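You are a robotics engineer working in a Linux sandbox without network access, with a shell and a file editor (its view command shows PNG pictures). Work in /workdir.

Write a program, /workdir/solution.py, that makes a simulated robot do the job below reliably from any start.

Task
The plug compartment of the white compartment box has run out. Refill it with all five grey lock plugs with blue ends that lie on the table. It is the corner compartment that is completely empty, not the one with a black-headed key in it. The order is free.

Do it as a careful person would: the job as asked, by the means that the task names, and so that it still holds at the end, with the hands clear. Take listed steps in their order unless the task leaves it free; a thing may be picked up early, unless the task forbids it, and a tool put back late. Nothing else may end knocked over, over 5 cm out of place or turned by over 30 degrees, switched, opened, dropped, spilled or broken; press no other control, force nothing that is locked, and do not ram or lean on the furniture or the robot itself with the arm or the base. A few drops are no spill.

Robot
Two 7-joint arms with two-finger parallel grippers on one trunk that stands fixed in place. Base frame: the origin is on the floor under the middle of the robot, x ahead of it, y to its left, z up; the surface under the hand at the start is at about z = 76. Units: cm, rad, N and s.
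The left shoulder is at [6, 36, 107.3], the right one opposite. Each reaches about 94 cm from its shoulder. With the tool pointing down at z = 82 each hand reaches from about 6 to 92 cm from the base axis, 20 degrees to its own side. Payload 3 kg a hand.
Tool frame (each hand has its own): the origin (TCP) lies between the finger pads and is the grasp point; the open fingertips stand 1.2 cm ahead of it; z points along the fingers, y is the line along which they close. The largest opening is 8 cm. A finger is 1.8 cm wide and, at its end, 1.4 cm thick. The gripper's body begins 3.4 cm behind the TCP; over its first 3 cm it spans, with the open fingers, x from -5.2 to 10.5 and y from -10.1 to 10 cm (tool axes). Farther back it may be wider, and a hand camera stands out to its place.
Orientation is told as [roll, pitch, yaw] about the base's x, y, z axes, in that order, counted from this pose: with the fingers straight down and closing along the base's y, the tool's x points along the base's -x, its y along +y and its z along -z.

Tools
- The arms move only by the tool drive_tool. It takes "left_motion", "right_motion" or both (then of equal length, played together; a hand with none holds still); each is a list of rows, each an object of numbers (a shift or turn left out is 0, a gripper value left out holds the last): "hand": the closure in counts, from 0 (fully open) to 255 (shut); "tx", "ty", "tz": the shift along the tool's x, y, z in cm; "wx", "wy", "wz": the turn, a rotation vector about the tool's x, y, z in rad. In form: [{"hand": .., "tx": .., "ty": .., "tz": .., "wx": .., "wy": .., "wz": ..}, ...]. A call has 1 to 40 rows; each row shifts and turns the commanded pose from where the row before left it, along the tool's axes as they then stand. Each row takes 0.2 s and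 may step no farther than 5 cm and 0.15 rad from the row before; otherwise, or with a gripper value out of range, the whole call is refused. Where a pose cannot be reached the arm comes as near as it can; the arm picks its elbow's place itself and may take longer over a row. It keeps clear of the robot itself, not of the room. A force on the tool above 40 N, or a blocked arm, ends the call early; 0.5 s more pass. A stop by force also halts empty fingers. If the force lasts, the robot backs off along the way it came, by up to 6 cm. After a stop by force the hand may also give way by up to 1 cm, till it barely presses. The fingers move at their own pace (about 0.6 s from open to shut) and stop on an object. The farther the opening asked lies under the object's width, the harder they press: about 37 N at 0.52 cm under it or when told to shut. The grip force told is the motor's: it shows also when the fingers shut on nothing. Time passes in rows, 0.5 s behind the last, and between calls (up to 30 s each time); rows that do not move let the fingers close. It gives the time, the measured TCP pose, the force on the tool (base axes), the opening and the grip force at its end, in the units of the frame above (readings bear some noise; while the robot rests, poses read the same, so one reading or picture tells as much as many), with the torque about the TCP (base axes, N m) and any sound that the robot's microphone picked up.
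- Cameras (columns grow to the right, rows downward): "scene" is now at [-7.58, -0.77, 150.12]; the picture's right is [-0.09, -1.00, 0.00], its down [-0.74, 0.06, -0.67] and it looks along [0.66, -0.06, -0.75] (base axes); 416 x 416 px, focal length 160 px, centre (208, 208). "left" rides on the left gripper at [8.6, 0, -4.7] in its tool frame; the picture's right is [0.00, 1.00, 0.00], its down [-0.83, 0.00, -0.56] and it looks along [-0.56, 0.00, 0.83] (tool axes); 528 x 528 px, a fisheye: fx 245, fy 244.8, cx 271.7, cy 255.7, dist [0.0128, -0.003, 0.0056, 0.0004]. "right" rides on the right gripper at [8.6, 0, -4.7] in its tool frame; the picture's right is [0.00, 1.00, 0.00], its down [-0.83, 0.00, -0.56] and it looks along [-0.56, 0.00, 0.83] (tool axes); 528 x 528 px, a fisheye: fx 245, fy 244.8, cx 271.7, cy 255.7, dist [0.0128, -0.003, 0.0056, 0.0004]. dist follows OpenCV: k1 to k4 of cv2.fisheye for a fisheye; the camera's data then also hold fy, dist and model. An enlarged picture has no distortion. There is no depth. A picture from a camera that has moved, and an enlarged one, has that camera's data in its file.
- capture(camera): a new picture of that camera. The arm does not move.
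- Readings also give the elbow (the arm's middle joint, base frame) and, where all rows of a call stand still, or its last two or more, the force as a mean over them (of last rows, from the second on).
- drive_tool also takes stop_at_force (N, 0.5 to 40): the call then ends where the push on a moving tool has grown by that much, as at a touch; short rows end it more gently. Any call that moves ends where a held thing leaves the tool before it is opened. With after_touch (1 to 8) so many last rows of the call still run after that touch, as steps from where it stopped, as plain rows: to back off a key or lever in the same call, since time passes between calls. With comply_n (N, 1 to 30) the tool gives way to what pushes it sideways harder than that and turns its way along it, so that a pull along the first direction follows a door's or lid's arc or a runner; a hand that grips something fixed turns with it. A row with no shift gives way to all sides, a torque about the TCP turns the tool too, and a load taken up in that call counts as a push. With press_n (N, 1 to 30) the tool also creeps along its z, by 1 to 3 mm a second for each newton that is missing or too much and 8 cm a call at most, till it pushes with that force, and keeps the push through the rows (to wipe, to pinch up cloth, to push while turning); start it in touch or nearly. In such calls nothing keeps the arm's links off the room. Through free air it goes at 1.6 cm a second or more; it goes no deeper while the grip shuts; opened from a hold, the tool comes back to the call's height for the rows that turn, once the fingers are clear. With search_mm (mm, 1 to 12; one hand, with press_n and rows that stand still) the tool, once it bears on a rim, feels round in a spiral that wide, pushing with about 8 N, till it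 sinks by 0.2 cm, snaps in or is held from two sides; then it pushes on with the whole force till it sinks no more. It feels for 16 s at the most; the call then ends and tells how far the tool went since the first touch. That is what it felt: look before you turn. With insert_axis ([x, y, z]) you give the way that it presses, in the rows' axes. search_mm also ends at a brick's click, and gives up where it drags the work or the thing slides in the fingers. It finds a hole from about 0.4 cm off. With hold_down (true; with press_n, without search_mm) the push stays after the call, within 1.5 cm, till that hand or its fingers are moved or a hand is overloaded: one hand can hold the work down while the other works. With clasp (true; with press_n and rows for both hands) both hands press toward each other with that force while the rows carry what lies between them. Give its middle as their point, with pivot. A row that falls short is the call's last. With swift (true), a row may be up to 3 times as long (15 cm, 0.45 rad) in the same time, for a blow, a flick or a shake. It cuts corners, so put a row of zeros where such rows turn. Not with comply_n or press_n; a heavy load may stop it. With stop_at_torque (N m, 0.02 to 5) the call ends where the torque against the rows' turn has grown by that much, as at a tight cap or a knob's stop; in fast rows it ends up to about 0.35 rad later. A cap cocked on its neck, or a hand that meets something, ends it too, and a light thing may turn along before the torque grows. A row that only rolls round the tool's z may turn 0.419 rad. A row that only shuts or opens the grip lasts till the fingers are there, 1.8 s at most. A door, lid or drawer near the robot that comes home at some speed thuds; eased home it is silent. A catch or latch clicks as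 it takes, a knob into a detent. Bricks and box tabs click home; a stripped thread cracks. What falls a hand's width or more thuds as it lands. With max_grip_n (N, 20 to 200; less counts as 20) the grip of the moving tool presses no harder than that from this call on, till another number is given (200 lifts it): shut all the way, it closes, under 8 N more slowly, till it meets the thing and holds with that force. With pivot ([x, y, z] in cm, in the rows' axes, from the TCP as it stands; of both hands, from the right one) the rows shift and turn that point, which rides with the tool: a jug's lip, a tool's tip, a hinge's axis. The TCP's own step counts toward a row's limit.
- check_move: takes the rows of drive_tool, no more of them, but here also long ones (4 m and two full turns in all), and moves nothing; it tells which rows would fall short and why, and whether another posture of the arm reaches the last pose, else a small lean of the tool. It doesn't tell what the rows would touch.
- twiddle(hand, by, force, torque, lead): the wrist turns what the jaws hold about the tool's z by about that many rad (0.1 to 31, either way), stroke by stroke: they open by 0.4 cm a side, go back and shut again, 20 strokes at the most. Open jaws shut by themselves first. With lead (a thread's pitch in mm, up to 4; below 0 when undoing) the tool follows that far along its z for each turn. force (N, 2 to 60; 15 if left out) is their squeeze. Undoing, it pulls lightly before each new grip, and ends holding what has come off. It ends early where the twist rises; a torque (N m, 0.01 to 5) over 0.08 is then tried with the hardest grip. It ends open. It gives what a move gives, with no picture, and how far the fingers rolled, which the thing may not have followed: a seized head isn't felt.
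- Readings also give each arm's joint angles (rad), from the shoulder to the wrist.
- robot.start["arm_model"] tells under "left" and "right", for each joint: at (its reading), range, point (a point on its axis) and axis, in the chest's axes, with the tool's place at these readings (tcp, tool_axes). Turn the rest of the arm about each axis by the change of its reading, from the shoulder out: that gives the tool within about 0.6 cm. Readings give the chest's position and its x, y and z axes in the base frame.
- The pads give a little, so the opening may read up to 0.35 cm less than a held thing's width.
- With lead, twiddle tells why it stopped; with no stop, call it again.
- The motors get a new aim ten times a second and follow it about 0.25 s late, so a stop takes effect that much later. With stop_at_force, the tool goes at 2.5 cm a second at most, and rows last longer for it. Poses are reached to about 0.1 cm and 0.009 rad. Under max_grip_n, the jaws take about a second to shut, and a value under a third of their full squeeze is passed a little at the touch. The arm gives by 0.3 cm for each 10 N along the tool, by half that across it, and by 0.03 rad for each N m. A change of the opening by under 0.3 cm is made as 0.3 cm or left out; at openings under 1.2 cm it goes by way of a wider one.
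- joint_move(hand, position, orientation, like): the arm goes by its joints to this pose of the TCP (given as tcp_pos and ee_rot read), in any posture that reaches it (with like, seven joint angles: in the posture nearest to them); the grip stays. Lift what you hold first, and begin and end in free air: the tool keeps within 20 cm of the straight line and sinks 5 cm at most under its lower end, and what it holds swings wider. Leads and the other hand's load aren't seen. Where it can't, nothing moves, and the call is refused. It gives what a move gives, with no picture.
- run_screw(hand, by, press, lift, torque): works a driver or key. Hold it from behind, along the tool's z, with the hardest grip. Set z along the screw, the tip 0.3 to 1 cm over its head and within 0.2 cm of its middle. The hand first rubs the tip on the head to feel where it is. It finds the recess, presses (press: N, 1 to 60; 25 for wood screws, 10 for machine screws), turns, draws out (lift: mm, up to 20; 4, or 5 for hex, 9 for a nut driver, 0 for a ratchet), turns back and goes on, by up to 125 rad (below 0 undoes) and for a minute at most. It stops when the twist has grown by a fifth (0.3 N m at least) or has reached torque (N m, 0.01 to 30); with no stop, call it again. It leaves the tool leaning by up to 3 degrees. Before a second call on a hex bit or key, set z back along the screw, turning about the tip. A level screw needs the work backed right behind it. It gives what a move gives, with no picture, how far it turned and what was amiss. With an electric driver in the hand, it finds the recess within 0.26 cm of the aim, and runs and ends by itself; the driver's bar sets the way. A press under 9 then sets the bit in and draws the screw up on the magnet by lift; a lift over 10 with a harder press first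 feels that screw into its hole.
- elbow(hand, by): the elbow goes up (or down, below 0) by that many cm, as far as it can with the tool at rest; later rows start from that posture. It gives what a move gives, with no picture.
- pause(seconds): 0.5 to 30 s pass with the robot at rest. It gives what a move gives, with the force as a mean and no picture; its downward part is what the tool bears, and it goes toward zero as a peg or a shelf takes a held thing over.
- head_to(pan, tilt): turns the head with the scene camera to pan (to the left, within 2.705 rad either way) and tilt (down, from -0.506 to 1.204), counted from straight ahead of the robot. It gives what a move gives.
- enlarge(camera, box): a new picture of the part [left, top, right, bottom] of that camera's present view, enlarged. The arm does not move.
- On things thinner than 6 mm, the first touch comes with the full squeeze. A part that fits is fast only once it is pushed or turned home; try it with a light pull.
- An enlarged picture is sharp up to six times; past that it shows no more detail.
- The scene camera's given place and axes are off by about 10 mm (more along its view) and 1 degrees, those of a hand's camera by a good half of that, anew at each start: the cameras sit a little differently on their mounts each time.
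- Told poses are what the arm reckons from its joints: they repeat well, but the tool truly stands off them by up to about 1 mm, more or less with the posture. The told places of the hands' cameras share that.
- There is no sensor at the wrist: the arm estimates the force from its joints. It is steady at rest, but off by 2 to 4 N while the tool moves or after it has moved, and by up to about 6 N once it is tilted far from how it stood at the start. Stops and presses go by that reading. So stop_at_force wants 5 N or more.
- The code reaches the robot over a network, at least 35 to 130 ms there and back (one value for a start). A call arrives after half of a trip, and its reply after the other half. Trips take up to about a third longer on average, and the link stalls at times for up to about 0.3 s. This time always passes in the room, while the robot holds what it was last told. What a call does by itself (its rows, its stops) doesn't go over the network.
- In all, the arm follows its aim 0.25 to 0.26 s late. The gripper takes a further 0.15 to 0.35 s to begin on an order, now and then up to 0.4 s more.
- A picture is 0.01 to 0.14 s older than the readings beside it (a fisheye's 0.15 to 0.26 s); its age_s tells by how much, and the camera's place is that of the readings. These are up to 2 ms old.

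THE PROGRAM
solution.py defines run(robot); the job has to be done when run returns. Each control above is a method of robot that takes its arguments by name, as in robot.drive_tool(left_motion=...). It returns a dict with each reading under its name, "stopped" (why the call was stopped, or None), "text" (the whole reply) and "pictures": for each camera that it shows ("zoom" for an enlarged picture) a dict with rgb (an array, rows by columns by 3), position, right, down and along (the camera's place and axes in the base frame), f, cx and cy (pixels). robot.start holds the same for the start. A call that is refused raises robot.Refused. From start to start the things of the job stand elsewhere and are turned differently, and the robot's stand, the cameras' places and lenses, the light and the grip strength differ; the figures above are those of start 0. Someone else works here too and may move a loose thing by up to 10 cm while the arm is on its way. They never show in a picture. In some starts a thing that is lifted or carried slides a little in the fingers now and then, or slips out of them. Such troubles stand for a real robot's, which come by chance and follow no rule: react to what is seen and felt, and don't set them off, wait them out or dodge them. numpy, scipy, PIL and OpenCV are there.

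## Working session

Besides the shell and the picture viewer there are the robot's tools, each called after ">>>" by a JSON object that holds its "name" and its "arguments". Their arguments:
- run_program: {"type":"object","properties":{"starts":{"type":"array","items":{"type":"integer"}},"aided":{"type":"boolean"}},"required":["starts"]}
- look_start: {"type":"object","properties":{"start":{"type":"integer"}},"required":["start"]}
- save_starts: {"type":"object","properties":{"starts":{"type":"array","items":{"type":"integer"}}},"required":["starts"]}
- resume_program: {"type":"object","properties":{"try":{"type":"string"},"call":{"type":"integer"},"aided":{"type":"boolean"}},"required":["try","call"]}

Start 0 reads:
clock: 0.0
left_tcp_pos: [50.88, 23.43, 109.14]
left_ee_rot: [0.0, 0.0, 0.0]
left_ft_force: [0.0, 0.0, 0.0]
left_ft_torque: [0.0, 0.0, 0.0]
left_gripper_width: 8.01
left_finger_force: 0.1
left_joint angles: [0.127, -0.262, 0.138, 2.304, 0.04, 1.098, 0.243]
left_elbow: [5.5, 34.89, 139.88]
right_tcp_pos: [55.46, -18.66, 103.77]
right_ee_rot: [0.0, 0.0, 0.002]
right_ft_force: [0.0, 0.0, 0.0]
right_ft_torque: [0.0, 0.0, 0.0]
right_gripper_width: 8.01
right_finger_force: 0.1
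right_joint angles: [0.25, -0.033, 0.087, 2.201, 0.003, 0.976, 0.333]
right_elbow: [12.8, -33.5, 139.2]
chest position: [0.02, 0.02, 107.3]
chest axes: [[1.0, 0.0004, 0.0], [-0.0004, 1.0, 0.0], [0.0, 0.0, 1.0]]
head pan, tilt: [-0.087, 0.843]
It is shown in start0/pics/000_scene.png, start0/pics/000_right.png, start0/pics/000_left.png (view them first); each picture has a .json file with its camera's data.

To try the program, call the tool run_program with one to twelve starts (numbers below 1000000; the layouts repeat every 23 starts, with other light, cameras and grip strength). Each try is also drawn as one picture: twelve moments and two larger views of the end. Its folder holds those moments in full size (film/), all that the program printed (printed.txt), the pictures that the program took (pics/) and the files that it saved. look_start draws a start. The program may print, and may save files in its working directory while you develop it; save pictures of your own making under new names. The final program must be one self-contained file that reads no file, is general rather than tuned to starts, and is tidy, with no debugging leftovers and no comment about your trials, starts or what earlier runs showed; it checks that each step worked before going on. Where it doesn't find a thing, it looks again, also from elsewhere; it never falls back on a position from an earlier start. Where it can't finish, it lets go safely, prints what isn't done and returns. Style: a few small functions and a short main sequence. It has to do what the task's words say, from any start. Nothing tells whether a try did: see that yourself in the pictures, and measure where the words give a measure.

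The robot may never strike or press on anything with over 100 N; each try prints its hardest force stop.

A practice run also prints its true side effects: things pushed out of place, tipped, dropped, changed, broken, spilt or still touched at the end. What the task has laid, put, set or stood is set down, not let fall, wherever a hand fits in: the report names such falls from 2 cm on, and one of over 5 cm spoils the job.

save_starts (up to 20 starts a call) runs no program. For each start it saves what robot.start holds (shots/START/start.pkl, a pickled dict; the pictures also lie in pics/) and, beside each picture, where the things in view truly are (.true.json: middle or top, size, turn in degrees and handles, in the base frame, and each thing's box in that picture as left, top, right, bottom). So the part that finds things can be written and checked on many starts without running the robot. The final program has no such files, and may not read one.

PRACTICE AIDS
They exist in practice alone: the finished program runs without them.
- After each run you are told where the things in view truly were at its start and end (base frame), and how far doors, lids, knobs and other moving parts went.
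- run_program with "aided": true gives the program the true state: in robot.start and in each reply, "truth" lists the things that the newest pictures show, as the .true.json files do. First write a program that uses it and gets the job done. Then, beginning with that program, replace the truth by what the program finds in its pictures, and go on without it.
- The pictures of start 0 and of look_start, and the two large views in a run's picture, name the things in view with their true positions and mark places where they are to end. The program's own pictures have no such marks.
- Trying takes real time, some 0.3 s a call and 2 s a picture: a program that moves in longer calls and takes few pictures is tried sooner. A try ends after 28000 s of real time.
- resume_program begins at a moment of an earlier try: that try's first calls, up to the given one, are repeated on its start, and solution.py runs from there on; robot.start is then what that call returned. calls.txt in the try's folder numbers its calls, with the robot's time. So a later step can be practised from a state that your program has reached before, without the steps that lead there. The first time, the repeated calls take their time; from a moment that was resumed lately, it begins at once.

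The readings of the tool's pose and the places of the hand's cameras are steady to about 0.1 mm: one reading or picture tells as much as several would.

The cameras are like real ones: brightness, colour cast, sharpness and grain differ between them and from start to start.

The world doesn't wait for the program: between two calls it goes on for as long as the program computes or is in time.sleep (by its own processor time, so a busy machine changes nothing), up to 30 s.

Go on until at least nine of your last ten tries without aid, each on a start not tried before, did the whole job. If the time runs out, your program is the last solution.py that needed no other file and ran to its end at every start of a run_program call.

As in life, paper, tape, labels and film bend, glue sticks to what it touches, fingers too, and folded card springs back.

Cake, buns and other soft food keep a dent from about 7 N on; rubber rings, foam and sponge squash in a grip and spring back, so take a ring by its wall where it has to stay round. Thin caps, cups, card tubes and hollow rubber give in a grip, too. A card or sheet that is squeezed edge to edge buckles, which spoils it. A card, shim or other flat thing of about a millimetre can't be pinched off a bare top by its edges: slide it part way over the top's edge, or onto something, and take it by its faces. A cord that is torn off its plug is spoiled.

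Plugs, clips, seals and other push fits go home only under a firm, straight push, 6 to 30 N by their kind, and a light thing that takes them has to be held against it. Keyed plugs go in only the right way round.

```bash
cd /workdir; ls -laR . | head -50; cat start0/pics/*.json; nproc; python3 -c "import cv2, numpy, scipy; print(cv2.__version__, numpy.__version__, scipy.__version__)"; pip list 2>/dev/null
```

```text
.:
total 16
drwxr-xr-x  4 agent agent 4096 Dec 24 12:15 .
drwxr-xr-x 22 root  root  4096 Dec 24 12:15 ..
drwxr-xr-x  2 agent agent 4096 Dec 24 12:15 pics
drwxr-xr-x  3 agent agent 4096 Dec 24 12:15 start0

./pics:
total 8
drwxr-xr-x 2 agent agent 4096 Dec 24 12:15 .
drwxr-xr-x 4 agent agent 4096 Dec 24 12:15 ..

./start0:
total 12
drwxr-xr-x 3 agent agent 4096 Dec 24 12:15 .
drwxr-xr-x 4 agent agent 4096 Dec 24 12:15 ..
drwxr-xr-x 2 agent agent 4096 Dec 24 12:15 pics

./start0/pics:
total 992
drwxr-xr-x 2 agent agent   4096 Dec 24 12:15 .
drwxr-xr-x 3 agent agent   4096 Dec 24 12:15 ..
-rw-r--r-- 1 agent agent    265 Jan  1  1970 000_left.json
-rw-r--r-- 1 agent agent 394435 Jan  1  1970 000_left.png
-rw-r--r-- 1 agent agent    270 Jan  1  1970 000_right.json
-rw-r--r-- 1 agent agent 369144 Jan  1  1970 000_right.png
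-rw-r--r-- 1 agent agent    197 Jan  1  1970 000_scene.json
-rw-r--r-- 1 agent agent 223576 Jan  1  1970 000_scene.png
{"position": [42.29, 23.46, 113.86], "right": [-0.001, 1.0, 0.0003], "down": [0.8265, 0.0006, 0.563], "along": [0.563, 0.0008, -0.8265], "f": 245.0, "cx": 271.7, "cy": 255.7, "fy": 244.8, "dist": [0.0128, -0.003, 0.0056, 0.0004], "model": "fisheye", "age_s": 0.214}{"position": [46.88, -18.62, 108.48], "right": [-0.0012, 1.0, -0.0001], "down": [0.8267, 0.0011, 0.5626], "along": [0.5626, 0.0006, -0.8267], "f": 245.0, "cx": 271.7, "cy": 255.7, "fy": 244.8, "dist": [0.0128, -0.003, 0.0056, 0.0004], "model": "fisheye", "age_s": 0.202}{"position": [-7.58, -0.77, 150.12], "right": [-0.0863, -0.9963, 0.0], "down": [-0.7434, 0.0644, -0.6658], "along": [0.6633, -0.0575, -0.7461], "f": 160.2, "cx": 208.0, "cy": 208.0, "age_s": 0.044}2
4.12.0 2.3.5 1.16.1
```

View /workdir/start0/pics/000_scene.png

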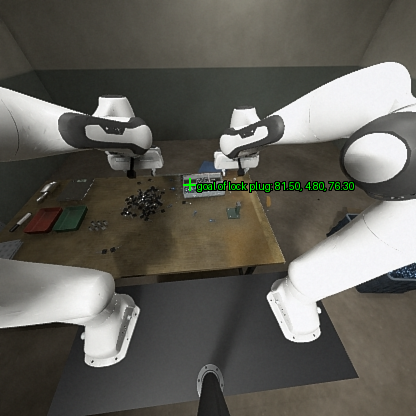

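View /workdir/start0/pics/000_right.png

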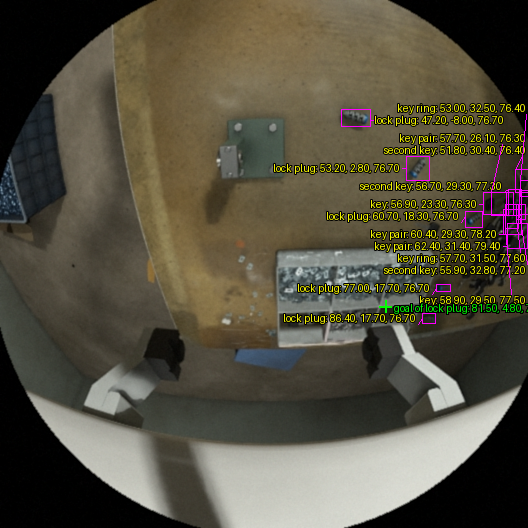

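View /workdir/start0/pics/000_left.png

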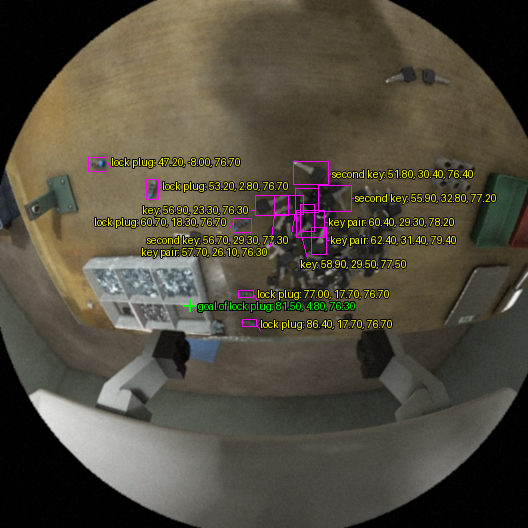

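>>> {"name": "save_starts", "arguments": {"starts": [0,1,2,3,4,5,6,7,8,9,10,11]}}

```text
shots/0: start.pkl, pics/000_scene.true.json, pics/000_right.true.json, pics/000_left.true.json
shots/1: start.pkl, pics/000_scene.true.json, pics/000_right.true.json, pics/000_left.true.json
shots/2: start.pkl, pics/000_scene.true.json, pics/000_right.true.json, pics/000_left.true.json
shots/3: start.pkl, pics/000_scene.true.json, pics/000_right.true.json, pics/000_left.true.json
shots/4: start.pkl, pics/000_scene.true.json, pics/000_right.true.json, pics/000_left.true.json
shots/5: start.pkl, pics/000_scene.true.json, pics/000_right.true.json, pics/000_left.true.json
shots/6: start.pkl, pics/000_scene.true.json, pics/000_right.true.json, pics/000_left.true.json
shots/7: start.pkl, pics/000_scene.true.json, pics/000_right.true.json, pics/000_left.true.json
shots/8: start.pkl, pics/000_scene.true.json, pics/000_right.true.json, pics/000_left.true.json
shots/9: start.pkl, pics/000_scene.true.json, pics/000_right.true.json, pics/000_left.true.json
shots/10: start.pkl, pics/000_scene.true.json, pics/000_right.true.json, pics/000_left.true.json
shots/11: start.pkl, pics/000_scene.true.json, pics/000_right.true.json, pics/000_left.true.json
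```

```bash
cd /workdir; ls -R shots/0; cat shots/0/pics/000_scene.true.json; echo; cat shots/0/pics/000_right.true.json; echo; python3 -c "
import pickle
s=pickle.load(open('shots/0/start.pkl','rb'))
for k,v in s.items():
    if k=='pictures':
        for c,p in v.items(): print(c,{a:(b if a!='rgb' else b.shape) for a,b in p.items()})
    else: print(k,repr(v))
"
```

```text
shots/0:
pics
start.pkl

shots/0/pics:
000_left.json
000_left.png
000_left.true.json
000_right.json
000_right.png
000_right.true.json
000_scene.json
000_scene.png
000_scene.true.json
{"time_s": 0.0, "things": [{"name": "lock plug", "centre": [86.4, 17.7, 76.7], "size": [3.3, 1.4, 1.4], "yaw": -106.0, "tilt": 3, "foot_top_z": [75.9, 77.5]}, {"name": "full plug compartment", "top": [81.5, 4.8, 76.3], "size": [8.6, 9.1], "yaw": 91.0}, {"name": "lock plug", "centre": [77.0, 17.7, 76.7], "size": [3.3, 1.4, 1.4], "yaw": 87.0, "tilt": 3, "foot_top_z": [75.9, 77.5]}, {"name": "lock plug", "centre": [53.2, 2.8, 76.7], "size": [3.3, 1.4, 1.4], "yaw": 148.0, "tilt": 3, "foot_top_z": [75.9, 77.5]}, {"name": "lock plug", "centre": [47.2, -8.0, 76.7], "size": [3.3, 1.4, 1.4], "yaw": -100.0, "tilt": 3, "foot_top_z": [75.9, 77.5]}, {"name": "lock plug", "centre": [60.7, 18.3, 76.7], "size": [3.3, 1.4, 1.4], "yaw": 121.0, "tilt": 3, "foot_top_z": [75.9, 77.5]}, {"name": "second key", "centre": [56.7, 29.3, 77.3], "moves": "turns", "axis": [0.15, 0.28, 0.95], "pivot": [57.5, 29.9, 77.0], "now": 52.3, "shut_open": [-150.0, 150.0]}, {"name": "key pair", "centre": [60.4, 29.3, 78.2], "size": [5.6, 2.5, 0.6], "yaw": -49.0, "tilt": 9, "foot_top_z": [77.4, 78.9]}, {"name": "key ring", "centre": [57.7, 31.5, 77.6], "moves": "turns", "axis": [-0.12, 0.11, 0.99], "pivot": [58.9, 31.1, 77.8], "now": 30.6, "shut_open": [-150.0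, 150.0]}, {"name": "key pair", "centre": [62.4, 31.4, 79.4], "size": [5.6, 2.5, 0.6], "yaw": 172.0, "tilt": 12, "foot_top_z": [78.5, 80.3]}, {"name": "second key", "centre": [51.8, 30.4, 76.4], "moves": "turns", "axis": [-0.06, 0.03, 1.0], "pivot": [52.3, 31.4, 76.4], "now": 5.3, "shut_open": [-150.0, 150.0]}, {"name": "key", "centre": [56.9, 23.3, 76.3], "size": [5.6, 2.5, 0.6], "yaw": 117.0, "tilt": 0, "foot_top_z": [76.0, 76.6]}, {"name": "key pair", "centre": [57.7, 26.1, 76.3], "size": [5.6, 2.5, 0.6], "yaw": -62.0, "tilt": 2, "foot_top_z": [76.0, 76.7]}, {"name": "second key", "centre": [55.9, 32.8, 77.2], "moves": "turns", "axis": [-0.12, 0.11, 0.99], "pivot": [56.5, 31.9, 77.4], "now": -37.2, "shut_open": [-150.0, 150.0]}, {"name": "key", "centre": [58.9, 29.5, 77.5], "size": [5.6, 2.5, 0.6], "yaw": -149.0, "tilt": 15, "foot_top_z": [76.4, 78.6]}, {"name": "key ring", "centre": [53.0, 32.5, 76.4], "moves": "turns", "axis": [-0.06, 0.03, 1.0], "pivot": [53.6, 33.5, 76.4], "now": 30.3, "shut_open": [-150.0, 150.0]}]}
{"time_s": 0.0, "things": [{"name": "lock plug", "centre": [86.4, 17.7, 76.7], "size": [3.3, 1.4, 1.4], "yaw": -106.0, "tilt": 3, "foot_top_z": [75.9, 77.5], "box": [422, 313, 435, 323]}, {"name": "full plug compartment", "top": [81.5, 4.8, 76.3], "size": [8.6, 9.1], "yaw": 91.0}, {"name": "lock plug", "centre": [77.0, 17.7, 76.7], "size": [3.3, 1.4, 1.4], "yaw": 87.0, "tilt": 3, "foot_top_z": [75.9, 77.5], "box": [436, 284, 450, 291]}, {"name": "lock plug", "centre": [53.2, 2.8, 76.7], "size": [3.3, 1.4, 1.4], "yaw": 148.0, "tilt": 3, "foot_top_z": [75.9, 77.5], "box": [406, 156, 429, 180]}, {"name": "lock plug", "centre": [47.2, -8.0, 76.7], "size": [3.3, 1.4, 1.4], "yaw": -100.0, "tilt": 3, "foot_top_z": [75.9, 77.5], "box": [341, 109, 370, 126]},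 {"name": "lock plug", "centre": [60.7, 18.3, 76.7], "size": [3.3, 1.4, 1.4], "yaw": 121.0, "tilt": 3, "foot_top_z": [75.9, 77.5], "box": [465, 211, 482, 227]}, {"name": "second key", "centre": [56.7, 29.3, 77.3], "moves": "turns", "axis": [0.15, 0.28, 0.95], "pivot": [57.5, 29.9, 77.0], "now": 52.3, "shut_open": [-150.0, 150.0], "box": [508, 189, 521, 215]}, {"name": "key pair", "centre": [60.4, 29.3, 78.2], "size": [5.6, 2.5, 0.6], "yaw": -49.0, "tilt": 9, "foot_top_z": [77.4, 78.9], "box": [503, 209, 521, 234]}, {"name": "key ring", "centre": [57.7, 31.5, 77.6], "moves": "turns", "axis": [-0.12, 0.11, 0.99], "pivot": [58.9, 31.1, 77.8], "now": 30.6, "shut_open": [-150.0, 150.0], "box": [516, 204, 525, 219]}, {"name": "key pair", "centre": [62.4, 31.4, 79.4], "size": [5.6, 2.5, 0.6], "yaw": 172.0, "tilt": 12, "foot_top_z": [78.5, 80.3], "box": [507, 223, 527, 248]}, {"name": "second key", "centre": [51.8, 30.4, 76.4], "moves": "turns", "axis": [-0.06, 0.03, 1.0], "pivot": [52.3, 31.4, 76.4], "now": 5.3, "shut_open": [-150.0, 150.0], "box": [515, 169, 529, 192]}, {"name": "key", "centre": [56.9, 23.3, 76.3], "size": [5.6, 2.5, 0.6], "yaw": 117.0, "tilt": 0, "foot_top_z": [76.0, 76.6], "box": [483, 192, 506, 214]}, {"name": "key pair", "centre": [57.7, 26.1, 76.3], "size": [5.6, 2.5, 0.6], "yaw": -62.0, "tilt": 2, "foot_top_z": [76.0, 76.7], "box": [491, 192, 513, 215]}, {"name": "second key", "centre": [55.9, 32.8, 77.2], "moves": "turns", "axis": [-0.12, 0.11, 0.99], "pivot": [56.5, 31.9, 77.4], "now": -37.2, "shut_open": [-150.0, 150.0], "box": [519, 190, 536, 214]}, {"name": "key", "centre": [58.9, 29.5, 77.5], "size": [5.6, 2.5, 0.6], "yaw": -149.0, "tilt": 15, "foot_top_z": [76.4, 78.6], "box": [505, 204, 518, 228]}, {"name": "key ring", "centre": [53.0, 32.5, 76.4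], "moves": "turns", "axis": [-0.06, 0.03, 1.0], "pivot": [53.6, 33.5, 76.4], "now": 30.3, "shut_open": [-150.0, 150.0], "box": [520, 180, 532, 196]}]}
stopped None
text 'clock: 0.0\nleft_tcp_pos: [50.88, 23.43, 109.14]\nleft_ee_rot: [0.0, 0.0, 0.0]\nleft_ft_force: [0.0, 0.0, 0.0]\nleft_ft_torque: [0.0, 0.0, 0.0]\nleft_gripper_width: 8.01\nleft_finger_force: 0.1\nleft_joint angles: [0.127, -0.262, 0.138, 2.304, 0.04, 1.098, 0.243]\nleft_elbow: [5.5, 34.89, 139.88]\nright_tcp_pos: [55.46, -18.66, 103.77]\nright_ee_rot: [0.0, 0.0, 0.002]\nright_ft_force: [0.0, 0.0, 0.0]\nright_ft_torque: [0.0, 0.0, 0.0]\nright_gripper_width: 8.01\nright_finger_force: 0.1\nright_joint angles: [0.25, -0.033, 0.087, 2.201, 0.003, 0.976, 0.333]\nright_elbow: [12.8, -33.5, 139.2]\nchest position: [0.02, 0.02, 107.3]\nchest axes: [[1.0, 0.0004, 0.0], [-0.0004, 1.0, 0.0], [0.0, 0.0, 1.0]]\nhead pan, tilt: [-0.087, 0.843]'
clock 0.0
left_tcp_pos [50.88, 23.43, 109.14]
left_ee_rot [0.0, 0.0, 0.0]
left_ft_force [0.0, 0.0, 0.0]
left_ft_torque [0.0, 0.0, 0.0]
left_gripper_width 8.01
left_finger_force 0.1
left_joint angles [0.127, -0.262, 0.138, 2.304, 0.04, 1.098, 0.243]
left_elbow [5.5, 34.89, 139.88]
right_tcp_pos [55.46, -18.66, 103.77]
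right_ee_rot [0.0, 0.0, 0.002]
right_ft_force [0.0, 0.0, 0.0]
right_ft_torque [0.0, 0.0, 0.0]
right_gripper_width 8.01
right_finger_force 0.1
right_joint angles [0.25, -0.033, 0.087, 2.201, 0.003, 0.976, 0.333]
right_elbow [12.8, -33.5, 139.2]
chest position [0.02, 0.02, 107.3]
chest axes [[1.0, 0.0004, 0.0], [-0.0004, 1.0, 0.0], [0.0, 0.0, 1.0]]
head pan, tilt [-0.087, 0.843]
scene {'position': array([ -7.58,  -0.77, 150.12]), 'right': array([-0.0863, -0.9963,  0.    ]), 'down': array([-0.7434,  0.0644, -0.6658]), 'along': array([ 0.6633, -0.0575, -0.7461]), 'f': 160.2, 'cx': 208.0, 'cy': 208.0, 'age_s': 0.044, 'rgb': (416, 416, 3)}
right {'position': array([ 46.88, -18.62, 108.48]), 'right': array([-1.2e-03,  1.0e+00, -1.0e-04]), 'down': array([0.8267, 0.0011, 0.5626]), 'along': array([ 5.626e-01,  6.000e-04, -8.267e-01]), 'f': 245.0, 'cx': 271.7, 'cy': 255.7, 'fy': 244.8, 'dist': array([ 0.0128, -0.003 ,  0.0056,  0.0004]), 'model': 'fisheye', 'age_s': 0.202, 'rgb': (528, 528, 3)}
left {'position': array([ 42.29,  23.46, 113.86]), 'right': array([-1.e-03,  1.e+00,  3.e-04]), 'down': array([8.265e-01, 6.000e-04, 5.630e-01]), 'along': array([ 5.630e-01,  8.000e-04, -8.265e-01]), 'f': 245.0, 'cx': 271.7, 'cy': 255.7, 'fy': 244.8, 'dist': array([ 0.0128, -0.003 ,  0.0056,  0.0004]), 'model': 'fisheye', 'age_s': 0.214, 'rgb': (528, 528, 3)}
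arm_model {'left': {'at': [0.12706, -0.26232, 0.13718, 2.30296, 0.03944, 1.09834, 0.2419], 'range': [[-2.86234, 2.86234], [-1.72788, 1.72788], [-2.86234, 2.86234], [0.10472, 3.03687], [-2.86234, 2.86234], [-0.57596, 3.12414], [-3.64774, 2.07694]], 'point': [[6.0, 36.0, 0.0], [6.0, 36.0, 0.0], [-2.13, 37.04, 30.52], [5.56, 34.92, 32.64], [42.33, 25.52, 22.52], [42.33, 25.52, 22.52], [50.88, 23.42, 11.83]], 'axis': [[0.0, 0.0, -1.0], [0.1267, 0.9919, 0.0], [0.2572, -0.0329, -0.9658], [0.2566, 0.9659, 0.0355], [-0.8648, 0.2131, 0.4546], [0.2394, 0.9709, 0.0003], [-0.0005, -0.0002, 1.0]], 'slides': [False, False, False, False, False, False, False], 'tcp': [50.88, 23.42, 1.83], 'tool_axes': [[-1.0, -0.0003, -0.0005], [-0.0003, 1.0, 0.0002], [0.0005, 0.0002, -1.0]]}, 'right': {'at': [0.24958, -0.03403, 0.08674, 2.20016, 0.00349, 0.97529, 0.33353], 'range': [[-2.86234, 2.86234], [-1.72788, 1.72788], [-2.86234, 2.86234], [0.10472, 3.03687], [-2.86234, 2.86234], [-0.57596, 3.12414], [-3.64774, 2.07694]], 'point': [[6.0, -36.0, 0.0], [6.0, -36.0, 0.0], [4.96, -36.27, 31.58], [12.74, -33.54, 31.86], [47.14, -21.57, 17.15], [47.14, -21.57, 17.15], [55.45, -18.69, 6.45]], 'axis': [[0.0, 0.0, 1.0], [-0.2469, 0.969, 0.0], [-0.033, -0.0084, 0.9994], [-0.3299, 0.944, -0.0029], [0.7821, 0.2715, -0.5609], [-0.328, 0.9447, -0.0001], [0.0, -0.0001, -1.0]], 'slides': [False, False, False, False, False, False, False], 'tcp': [55.45, -18.69, -3.55], 'tool_axes': [[-1.0, -0.0006, 0.0], [-0.0006, 1.0, -0.0001], [0.0, -0.0001, -1.0]]}}
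```

>>> {"name": "save_starts", "arguments": {"starts": [12,13,14,15,16,17,18,19,20,21,22]}}

```text
shots/12: start.pkl, pics/000_scene.true.json, pics/000_right.true.json, pics/000_left.true.json
shots/13: start.pkl, pics/000_scene.true.json, pics/000_right.true.json, pics/000_left.true.json
shots/14: start.pkl, pics/000_scene.true.json, pics/000_right.true.json, pics/000_left.true.json
shots/15: start.pkl, pics/000_scene.true.json, pics/000_right.true.json, pics/000_left.true.json
shots/16: start.pkl, pics/000_scene.true.json, pics/000_right.true.json, pics/000_left.true.json
shots/17: start.pkl, pics/000_scene.true.json, pics/000_right.true.json, pics/000_left.true.json
shots/18: start.pkl, pics/000_scene.true.json, pics/000_right.true.json, pics/000_left.true.json
shots/19: start.pkl, pics/000_scene.true.json, pics/000_right.true.json, pics/000_left.true.json
shots/20: start.pkl, pics/000_scene.true.json, pics/000_right.true.json, pics/000_left.true.json
shots/21: start.pkl, pics/000_scene.true.json, pics/000_right.true.json, pics/000_left.true.json
shots/22: start.pkl, pics/000_scene.true.json, pics/000_right.true.json, pics/000_left.true.json
```

```bash
cd /workdir; python3 -c "
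import pickle, json
for i in range(23):
    s=pickle.load(open(f'shots/{i}/start.pkl','rb'))
    seen={}
    for c in ['scene','left','right']:
        for t in json.load(open(f'shots/{i}/pics/000_{c}.true.json'))['things']:
            seen[(t['name'],tuple(t.get('centre',t.get('top'))))]=t
    print(i,'L',s['left_tcp_pos'],s['left_ee_rot'],'R',s['right_tcp_pos'],s['right_ee_rot'], s['head pan, tilt'], s['chest position'])
    print('   ',[(t['top'],t['yaw'],t['size']) for k,t in seen.items() if 'compart' in k[0]])
    print('   ',[(t['centre'],t['yaw'],t['tilt']) for k,t in seen.items() if k[0]=='lock plug'], set(tuple(t['size']) for k,t in seen.items() if k[0]=='lock plug'))
    print('   ',set(k[0] for k in seen))
"
python3 -c "
import pickle, numpy as np, cv2
for name,rng in [('a',range(0,6)),('b',range(6,12)),('c',range(12,18)),('d',range(18,23))]:
    rows=[]
    for i in rng:
        s=pickle.load(open(f'shots/{i}/start.pkl','rb'))
        P=s['pictures']
        sc=cv2.resize(P['scene']['rgb'],(528,528))
        r=np.hstack([sc,P['left']['rgb'],P['right']['rgb']])[60:400].copy()
        cv2.putText(r,str(i),(5,25),0,1,(255,255,0),2)
        rows.append(r)
    cv2.imwrite(f'/tmp/m_{name}.png',np.vstack(rows)[:,:,::-1])
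"

```

```text
0 L [50.88, 23.43, 109.14] [0.0, 0.0, 0.0] R [55.46, -18.66, 103.77] [0.0, 0.0, 0.002] [-0.087, 0.843] [0.02, 0.02, 107.3]
    [([81.5, 4.8, 76.3], 91.0, [8.6, 9.1])]
    [([86.4, 17.7, 76.7], -106.0, 3), ([77.0, 17.7, 76.7], 87.0, 3), ([53.2, 2.8, 76.7], 148.0, 3), ([47.2, -8.0, 76.7], -100.0, 3), ([60.7, 18.3, 76.7], 121.0, 3)] {(3.3, 1.4, 1.4)}
    {'full plug compartment', 'lock plug', 'second key', 'key pair', 'key ring', 'key'}
1 L [57.71, 39.13, 104.87] [0.0, 0.0, 0.0] R [56.64, -15.82, 103.94] [0.0, 0.002, 0.002] [0.201, 0.712] [0.01, -0.01, 107.31]
    []
    [([91.4, 24.1, 76.7], -179.0, 3), ([63.5, 6.8, 76.7], 62.0, 3), ([56.6, 25.3, 76.7], 15.0, 3), ([65.1, -9.2, 76.7], -27.0, 3), ([53.3, -5.9, 76.7], -133.0, 3)] {(3.3, 1.4, 1.4)}
    {'lock plug', 'second key', 'key pair', 'key ring', 'key'}
2 L [56.0, 30.18, 103.53] [0.0, -0.002, 0.0] R [51.83, -16.24, 112.66] [0.0, -0.002, 0.0] [0.318, 0.616] [0.0, -0.0, 107.28]
    [([81.5, 4.8, 76.3], 91.0, [8.6, 9.1])]
    [([74.3, 20.2, 76.7], 163.0, 3), ([57.5, 9.4, 76.7], 120.0, 3), ([53.7, 0.8, 76.7], -126.0, 3), ([57.8, -7.5, 76.7], -150.0, 3), ([50.9, -6.4, 76.7], 45.0, 3)] {(3.3, 1.4, 1.4)}
    {'full plug compartment', 'lock plug', 'second key', 'key pair', 'key ring', 'key'}
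3 L [46.33, 37.44, 105.46] [0.0, 0.0, 0.0] R [47.85, -7.87, 104.88] [0.0, 0.0, 0.0] [0.164, 0.649] [-0.0, 0.01, 107.3]
    []
    [([91.9, 26.3, 76.7], 22.0, 2), ([52.6, 19.3, 76.7], 126.0, 3), ([81.5, 24.5, 76.7], -169.0, 3), ([60.3, 8.9, 76.7], 18.0, 3), ([47.3, 9.1, 76.7], -175.0, 3)] {(3.3, 1.4, 1.4)}
    {'lock plug', 'second key', 'key pair', 'key ring', 'key'}
4 L [61.27, 28.85, 110.64] [0.0, 0.002, 0.0] R [66.52, -21.27, 107.54] [0.0, 0.0, 0.002] [0.093, 0.667] [0.03, 0.0, 107.31]
    [([81.5, 4.8, 76.3], 91.0, [8.6, 9.1])]
    [([76.4, 18.6, 76.7], 99.0, 3), ([57.3, 3.6, 76.7], -20.0, 3), ([52.4, -1.8, 76.7], -79.0, 3), ([47.3, -2.3, 76.7], 156.0, 3), ([60.1, -5.0, 76.7], 161.0, 3)] {(3.3, 1.4, 1.4)}
    {'full plug compartment', 'lock plug', 'second key', 'key pair', 'key ring'}
5 L [55.81, 39.39, 107.06] [0.0, 0.0, 0.002] R [63.2, -11.38, 106.72] [0.0, 0.0, 0.002] [-0.035, 0.738] [0.01, 0.01, 107.3]
    [([81.5, 9.8, 76.3], 91.0, [8.6, 9.1])]
    [([92.2, 35.2, 76.7], -103.0, 3), ([54.2, 21.6, 76.7], -18.0, 3), ([59.3, 9.5, 76.7], 161.0, 3), ([56.9, -7.6, 76.7], -53.0, 3), ([62.4, -5.7, 76.7], 148.0, 3)] {(3.3, 1.4, 1.4)}
    {'full plug compartment', 'lock plug', 'second key', 'key pair', 'key ring', 'key'}
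6 L [43.24, 32.53, 112.31] [0.0, 0.0, -0.002] R [48.29, -4.76, 103.9] [0.0, 0.0, -0.002] [-0.014, 0.696] [0.01, 0.01, 107.3]
    []
    [([91.3, 27.9, 76.7], 113.0, 3), ([73.0, 24.3, 76.7], -70.0, 3), ([43.9, 26.0, 76.7], -37.0, 3), ([63.2, 4.7, 76.7], 178.0, 3), ([50.1, -2.5, 76.7], 128.0, 3)] {(3.3, 1.4, 1.4)}
    {'lock plug', 'second key', 'key pair', 'key ring', 'key'}
7 L [52.24, 27.06, 104.91] [0.0, 0.0, 0.0] R [58.61, -25.35, 109.62] [0.0, 0.0, 0.002] [0.079, 0.74] [-0.0, -0.01, 107.31]
    [([81.5, -0.2, 76.3], 91.0, [8.6, 9.1])]
    [([89.5, 14.7, 76.7], 56.0, 3), ([91.9, 23.4, 76.7], 155.0, 8), ([68.8, 14.4, 76.7], 9.0, 3), ([49.4, -14.2, 76.7], 35.0, 3), ([46.6, -0.6, 76.7], 63.0, 3)] {(3.3, 1.4, 1.4)}
    {'full plug compartment', 'lock plug', 'second key', 'key pair', 'key ring', 'key'}
8 L [42.88, 32.39, 102.79] [0.0, 0.0, 0.002] R [40.75, -5.03, 111.22] [0.0, 0.0, 0.0] [0.209, 0.801] [0.0, 0.02, 107.3]
    []
    [([89.2, 21.5, 76.7], 23.0, 3), ([59.6, 17.4, 76.7], 162.0, 3), ([51.9, 30.0, 76.7], -128.0, 3), ([58.5, 12.1, 76.7], 158.0, 3), ([51.5, 3.4, 76.7], -69.0, 3)] {(3.3, 1.4, 1.4)}
    {'key', 'lock plug', 'second key', 'key pair'}
9 L [46.26, 26.59, 102.94] [0.0, 0.0, 0.0] R [62.22, -11.57, 111.77] [0.002, 0.0, 0.0] [0.108, 0.705] [0.02, -0.01, 107.3]
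    [([86.5, 9.8, 76.3], 91.0, [8.6, 9.1])]
    [([86.6, 26.6, 76.7], 153.0, 3), ([76.7, 20.0, 76.7], -113.0, 3), ([57.7, 11.4, 76.7], -74.0, 3), ([52.5, 2.8, 76.7], -103.0, 3), ([67.6, -1.8, 76.7], 121.0, 3)] {(3.3, 1.4, 1.4)}
    {'full plug compartment', 'lock plug', 'second key', 'key pair', 'key ring', 'key'}
10 L [48.05, 24.34, 104.6] [-0.002, -0.002, 0.0] R [58.5, -17.91, 107.58] [0.0, 0.0, -0.002] [-0.126, 0.974] [-0.0, -0.0, 107.31]
    [([81.5, 4.8, 76.3], 91.0, [8.6, 9.1])]
    [([89.6, 14.9, 76.7], 128.0, 3), ([91.7, 24.0, 76.7], -127.0, 3), ([59.5, -6.7, 76.7], -174.0, 3), ([51.3, 6.6, 76.7], -79.0, 3), ([47.0, 2.4, 76.7], -159.0, 3)] {(3.3, 1.4, 1.4)}
    {'full plug compartment', 'lock plug', 'second key', 'key pair', 'key ring', 'key'}
11 L [24.19, 73.86, 112.19] [0.002, -0.002, 0.0] R [55.41, -3.76, 112.34] [-0.002, 0.002, -0.002] [0.464, 0.675] [0.01, 0.01, 107.3]Traceback (most recent call last):
  File "<string>", line 10, in <module>
    print('   ',[(t['top'],t['yaw'],t['size']) for k,t in seen.items() if 'compart' in k[0]])
                  ~^^^^^^^
KeyError: 'top'
```

View /tmp/m_a.png

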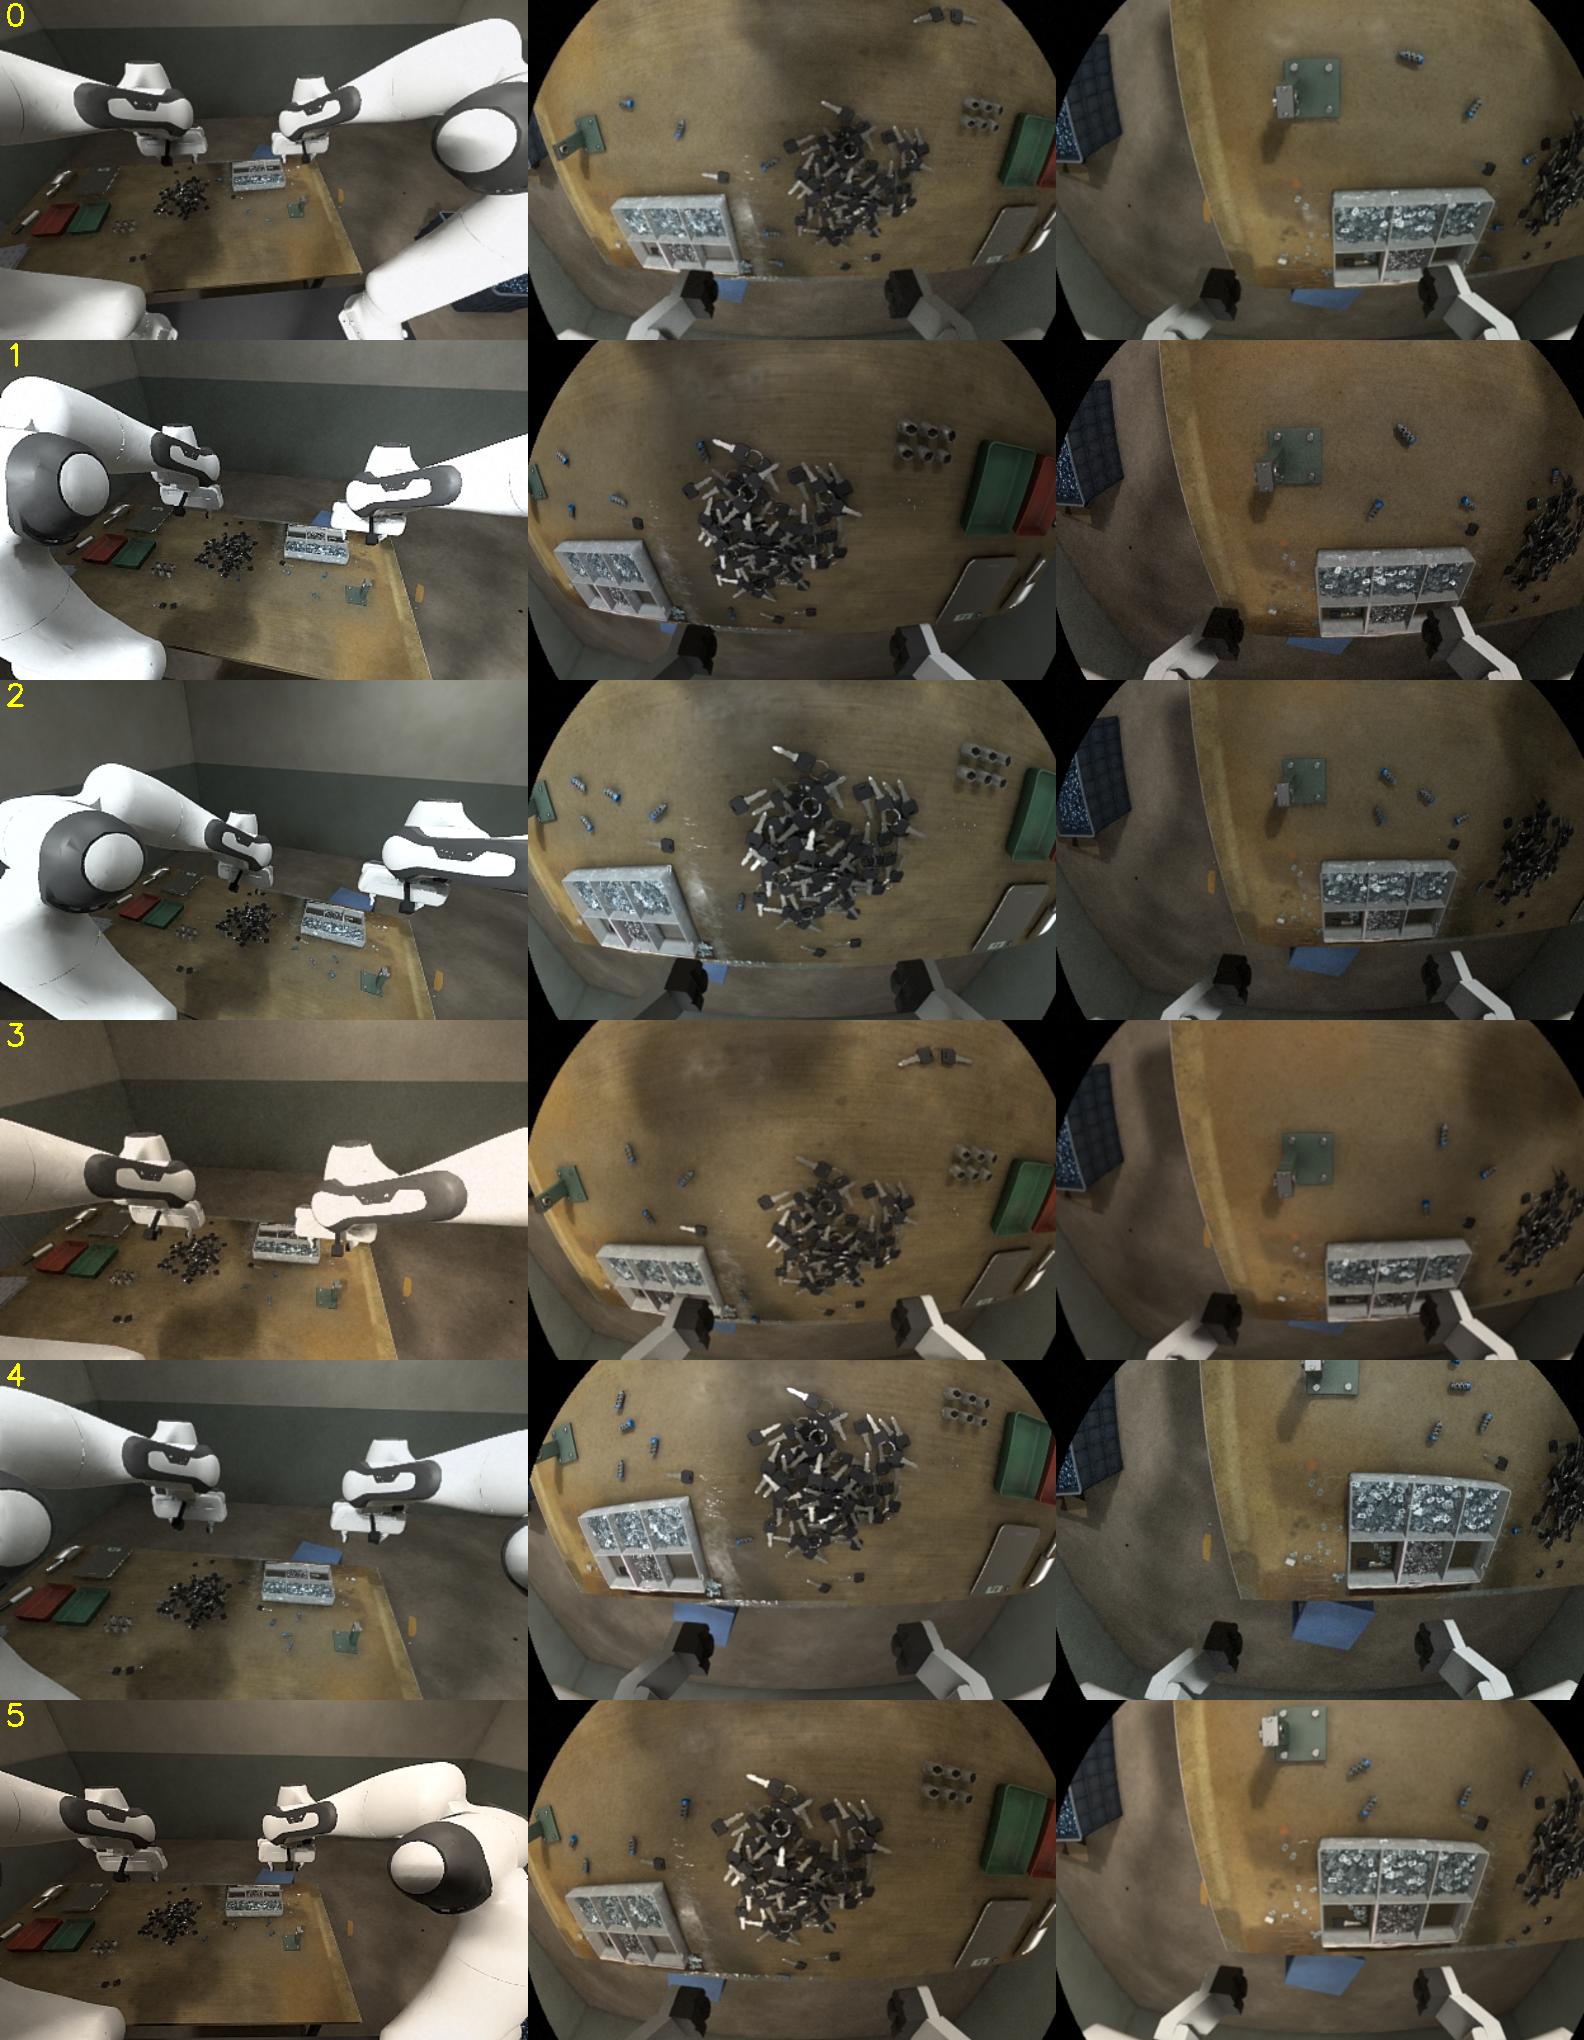

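```bash
cd /workdir; python3 -c "
import pickle, json
for i in range(11,23):
    s=pickle.load(open(f'shots/{i}/start.pkl','rb'))
    seen={}
    for c in ['scene','left','right']:
        for t in json.load(open(f'shots/{i}/pics/000_{c}.true.json'))['things']:
            seen[(t['name'],tuple(t.get('centre',t.get('top'))))]=t
    print(i,'L',s['left_tcp_pos'],s['left_ee_rot'],'R',s['right_tcp_pos'],s['right_ee_rot'], s['head pan, tilt'], s['chest position'])
    print('   ',[t for k,t in seen.items() if 'compart' in k[0]])
    print('   ',[(t['centre'],t['yaw'],t['tilt']) for k,t in seen.items() if k[0]=='lock plug'], set(tuple(t['size']) for k,t in seen.items() if k[0]=='lock plug'))
    print('   ',set(k[0] for k in seen))
"

```

```text
11 L [24.19, 73.86, 112.19] [0.002, -0.002, 0.0] R [55.41, -3.76, 112.34] [-0.002, 0.002, -0.002] [0.464, 0.675] [0.01, 0.01, 107.3]
    [{'name': 'full plug compartment', 'top': [81.5, 14.8, 76.3], 'size': [8.6, 9.1], 'yaw': 91.0}, {'name': 'compartment box', 'centre': [77.1, 5.7, 78.4], 'size': [27.2, 19.8, 4.8], 'yaw': 91.0, 'tilt': 0, 'foot_top_z': [76.0, 80.8], 'box': [244, 223, 391, 315]}]
    [([89.6, 51.0, 76.7], 169.0, 3), ([83.4, 35.6, 76.7], 30.0, 3), ([48.4, 39.9, 76.7], -78.0, 3), ([57.8, 3.4, 76.7], 149.0, 3), ([56.1, 19.2, 76.7], -174.0, 3)] {(3.3, 1.4, 1.4)}
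    {'lock plug', 'key', 'full plug compartment', 'second key', 'compartment box', 'key pair', 'lock shell'}
12 L [53.73, 40.95, 107.22] [0.0, 0.0, 0.0] R [60.72, -12.99, 110.2] [0.0, 0.0, 0.0] [0.197, 0.826] [0.0, -0.01, 107.3]
    [{'name': 'full plug compartment', 'top': [81.5, 9.8, 76.3], 'size': [8.6, 9.1], 'yaw': 91.0}]
    [([61.7, 23.6, 76.7], 58.0, 3), ([76.5, 18.4, 76.7], 107.0, 3), ([45.8, 30.1, 76.7], -148.0, 3), ([50.5, 6.8, 76.7], 91.0, 3), ([55.1, -8.7, 76.7], -109.0, 3)] {(3.3, 1.4, 1.4)}
    {'lock plug', 'key', 'full plug compartment', 'key ring', 'second key', 'key pair'}
13 L [56.87, 28.54, 104.79] [0.0, 0.0, 0.0] R [65.84, -14.54, 103.41] [0.0, -0.002, 0.0] [-0.065, 0.634] [0.01, -0.01, 107.3]
    [{'name': 'full plug compartment', 'top': [81.5, 4.8, 76.3], 'size': [8.6, 9.1], 'yaw': 91.0}]
    [([69.2, 14.6, 76.7], -123.0, 3), ([60.8, -1.8, 76.7], 141.0, 3), ([85.3, 22.9, 76.7], -102.0, 3), ([56.8, 6.7, 76.7], 39.0, 3), ([49.4, -11.6, 76.7], -36.0, 3)] {(3.3, 1.4, 1.4)}
    {'lock plug', 'key', 'full plug compartment', 'key ring', 'second key', 'key pair'}
14 L [50.92, 43.14, 109.6] [0.002, -0.002, -0.002] R [53.27, -0.9, 109.28] [0.0, 0.0, 0.0] [0.377, 0.901] [0.01, 0.0, 107.31]
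    []
    [([92.6, 31.7, 76.7], -77.0, 3), ([73.6, 27.4, 76.7], -46.0, 3), ([54.9, 26.9, 76.7], -133.0, 3), ([52.7, 1.5, 76.7], 161.0, 3), ([60.5, 20.6, 76.7], 173.0, 3)] {(3.3, 1.4, 1.4)}
    {'key pair', 'second key', 'lock plug', 'key'}
15 L [53.47, 34.17, 107.06] [0.0, 0.0, 0.0] R [60.19, -11.85, 112.19] [0.0, 0.0, 0.0] [0.288, 0.625] [-0.01, 0.01, 107.29]
    [{'name': 'full plug compartment', 'top': [81.5, 9.8, 76.3], 'size': [8.6, 9.1], 'yaw': 91.0}]
    [([92.2, 41.2, 76.7], -41.0, 1), ([68.3, 18.8, 76.7], -33.0, 3), ([48.0, 13.9, 76.7], -126.0, 3), ([58.1, 12.5, 76.7], 86.0, 3), ([59.8, 0.5, 76.7], -106.0, 3)] {(3.3, 1.4, 1.4)}
    {'lock plug', 'key', 'full plug compartment', 'key ring', 'second key', 'key pair'}
16 L [49.05, 34.61, 112.63] [-0.003, -0.002, 0.003] R [52.07, -12.04, 102.27] [0.0, 0.0, 0.0] [0.26, 0.579] [-0.01, 0.0, 107.29]
    [{'name': 'full plug compartment', 'top': [81.5, 4.8, 76.3], 'size': [8.6, 9.1], 'yaw': 91.0}, {'name': 'compartment box', 'centre': [77.1, -4.3, 78.4], 'size': [27.2, 19.8, 4.8], 'yaw': 91.0, 'tilt': 0, 'foot_top_z': [76.0, 80.8], 'box': [231, 264, 408, 360]}]
    [([87.3, 20.9, 76.7], -172.0, 3), ([69.9, 20.4, 76.7], 179.0, 3), ([52.5, 14.5, 76.7], -44.0, 3), ([63.9, 1.3, 76.7], 140.0, 3), ([52.7, 6.6, 76.7], 130.0, 3)] {(3.3, 1.4, 1.4)}
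    {'lock plug', 'key', 'full plug compartment', 'key ring', 'second key', 'compartment box', 'key pair'}
17 L [58.76, 28.37, 104.61] [0.0, -0.002, -0.002] R [53.94, -20.24, 108.76] [0.0, 0.0, 0.0] [0.028, 0.6] [0.01, 0.02, 107.29]
    [{'name': 'full plug compartment', 'top': [81.5, -0.2, 76.3], 'size': [8.6, 9.1], 'yaw': 91.0}]
    [([90.8, 16.2, 76.7], 104.0, 3), ([78.2, 12.4, 76.7], 91.0, 3), ([83.2, 16.9, 76.7], 95.0, 3), ([51.2, -9.6, 76.7], 173.0, 3), ([57.4, 4.7, 76.7], -53.0, 3)] {(3.3, 1.4, 1.4)}
    {'lock plug', 'key', 'full plug compartment', 'key ring', 'second key', 'key pair'}
18 L [52.81, 43.29, 105.81] [0.0, 0.0, -0.002] R [54.5, -2.88, 110.55] [0.0, 0.0, 0.0] [0.445, 0.827] [0.0, 0.01, 107.3]
    [{'name': 'full plug compartment', 'top': [81.5, 14.8, 76.3], 'size': [8.6, 9.1], 'yaw': 91.0}]
    [([91.4, 29.8, 76.7], 32.0, 3), ([59.2, 13.7, 76.7], 5.0, 3), ([59.5, 26.3, 76.7], -155.0, 3), ([47.1, -0.5, 76.7], -159.0, 3), ([53.7, 16.3, 76.7], -149.0, 3)] {(3.3, 1.4, 1.4)}
    {'lock plug', 'key', 'full plug compartment', 'key ring', 'second key', 'key pair'}
19 L [52.91, 43.09, 105.21] [0.0, 0.0, 0.0] R [62.77, -11.79, 108.31] [0.0, 0.0, 0.0] [0.274, 0.829] [0.0, -0.01, 107.3]
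    [{'name': 'full plug compartment', 'top': [81.5, 14.8, 76.3], 'size': [8.6, 9.1], 'yaw': 91.0}]
    [([91.8, 27.8, 76.7], -81.0, 3), ([70.2, 25.3, 76.7], -136.0, 3), ([58.1, 15.1, 76.7], -69.0, 3), ([52.7, -3.5, 76.7], 30.0, 3), ([50.7, 11.5, 76.7], 62.0, 3)] {(3.3, 1.4, 1.4)}
    {'lock plug', 'full plug compartment', 'key ring', 'second key', 'key pair'}
20 L [55.7, 37.16, 109.59] [0.002, 0.0, 0.0] R [61.05, -13.85, 102.74] [0.0, 0.0, 0.002] [-0.068, 0.848] [0.01, 0.01, 107.29]
    [{'name': 'full plug compartment', 'top': [81.5, 14.8, 76.3], 'size': [8.6, 9.1], 'yaw': 91.0}]
    [([62.6, 26.4, 76.7], 30.0, 3), ([87.1, 28.0, 76.7], -1.0, 3), ([71.8, 24.4, 76.7], -118.0, 3), ([59.6, 18.4, 76.7], -43.0, 3), ([55.4, -0.8, 76.7], 5.0, 3)] {(3.3, 1.4, 1.4)}
    {'lock plug', 'key', 'full plug compartment', 'key ring', 'second key', 'key pair'}
21 L [45.45, 30.03, 104.83] [0.0, 0.0, 0.0] R [50.83, -18.66, 109.47] [0.0, 0.002, 0.002] [0.129, 0.92] [0.01, 0.01, 107.29]
    [{'name': 'full plug compartment', 'top': [81.5, 4.8, 76.3], 'size': [8.6, 9.1], 'yaw': 91.0}]
    [([83.6, 13.1, 76.7], 92.0, 3), ([58.7, 17.8, 76.7], -45.0, 3), ([58.1, 1.9, 76.7], -25.0, 3), ([59.0, 7.8, 76.7], 94.0, 3), ([49.8, 9.5, 76.7], -41.0, 3)] {(3.3, 1.4, 1.4)}
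    {'lock plug', 'key', 'full plug compartment', 'second key', 'key pair'}
22 L [54.69, 32.56, 111.8] [0.0, 0.0, 0.0] R [41.04, -59.07, 106.11] [0.0, 0.002, 0.002] [0.023, 0.642] [0.01, 0.02, 107.3]
    [{'name': 'full plug compartment', 'top': [81.5, 9.8, 76.3], 'size': [8.6, 9.1], 'yaw': 91.0}]
    [([93.3, 29.0, 76.7], 151.0, 10), ([83.1, 21.7, 76.7], 163.0, 3), ([55.3, -7.1, 76.7], 104.0, 3), ([45.6, 20.1, 76.7], 101.0, 3)] {(3.3, 1.4, 1.4)}
    {'lock plug', 'key', 'full plug compartment', 'second key', 'key pair'}
```

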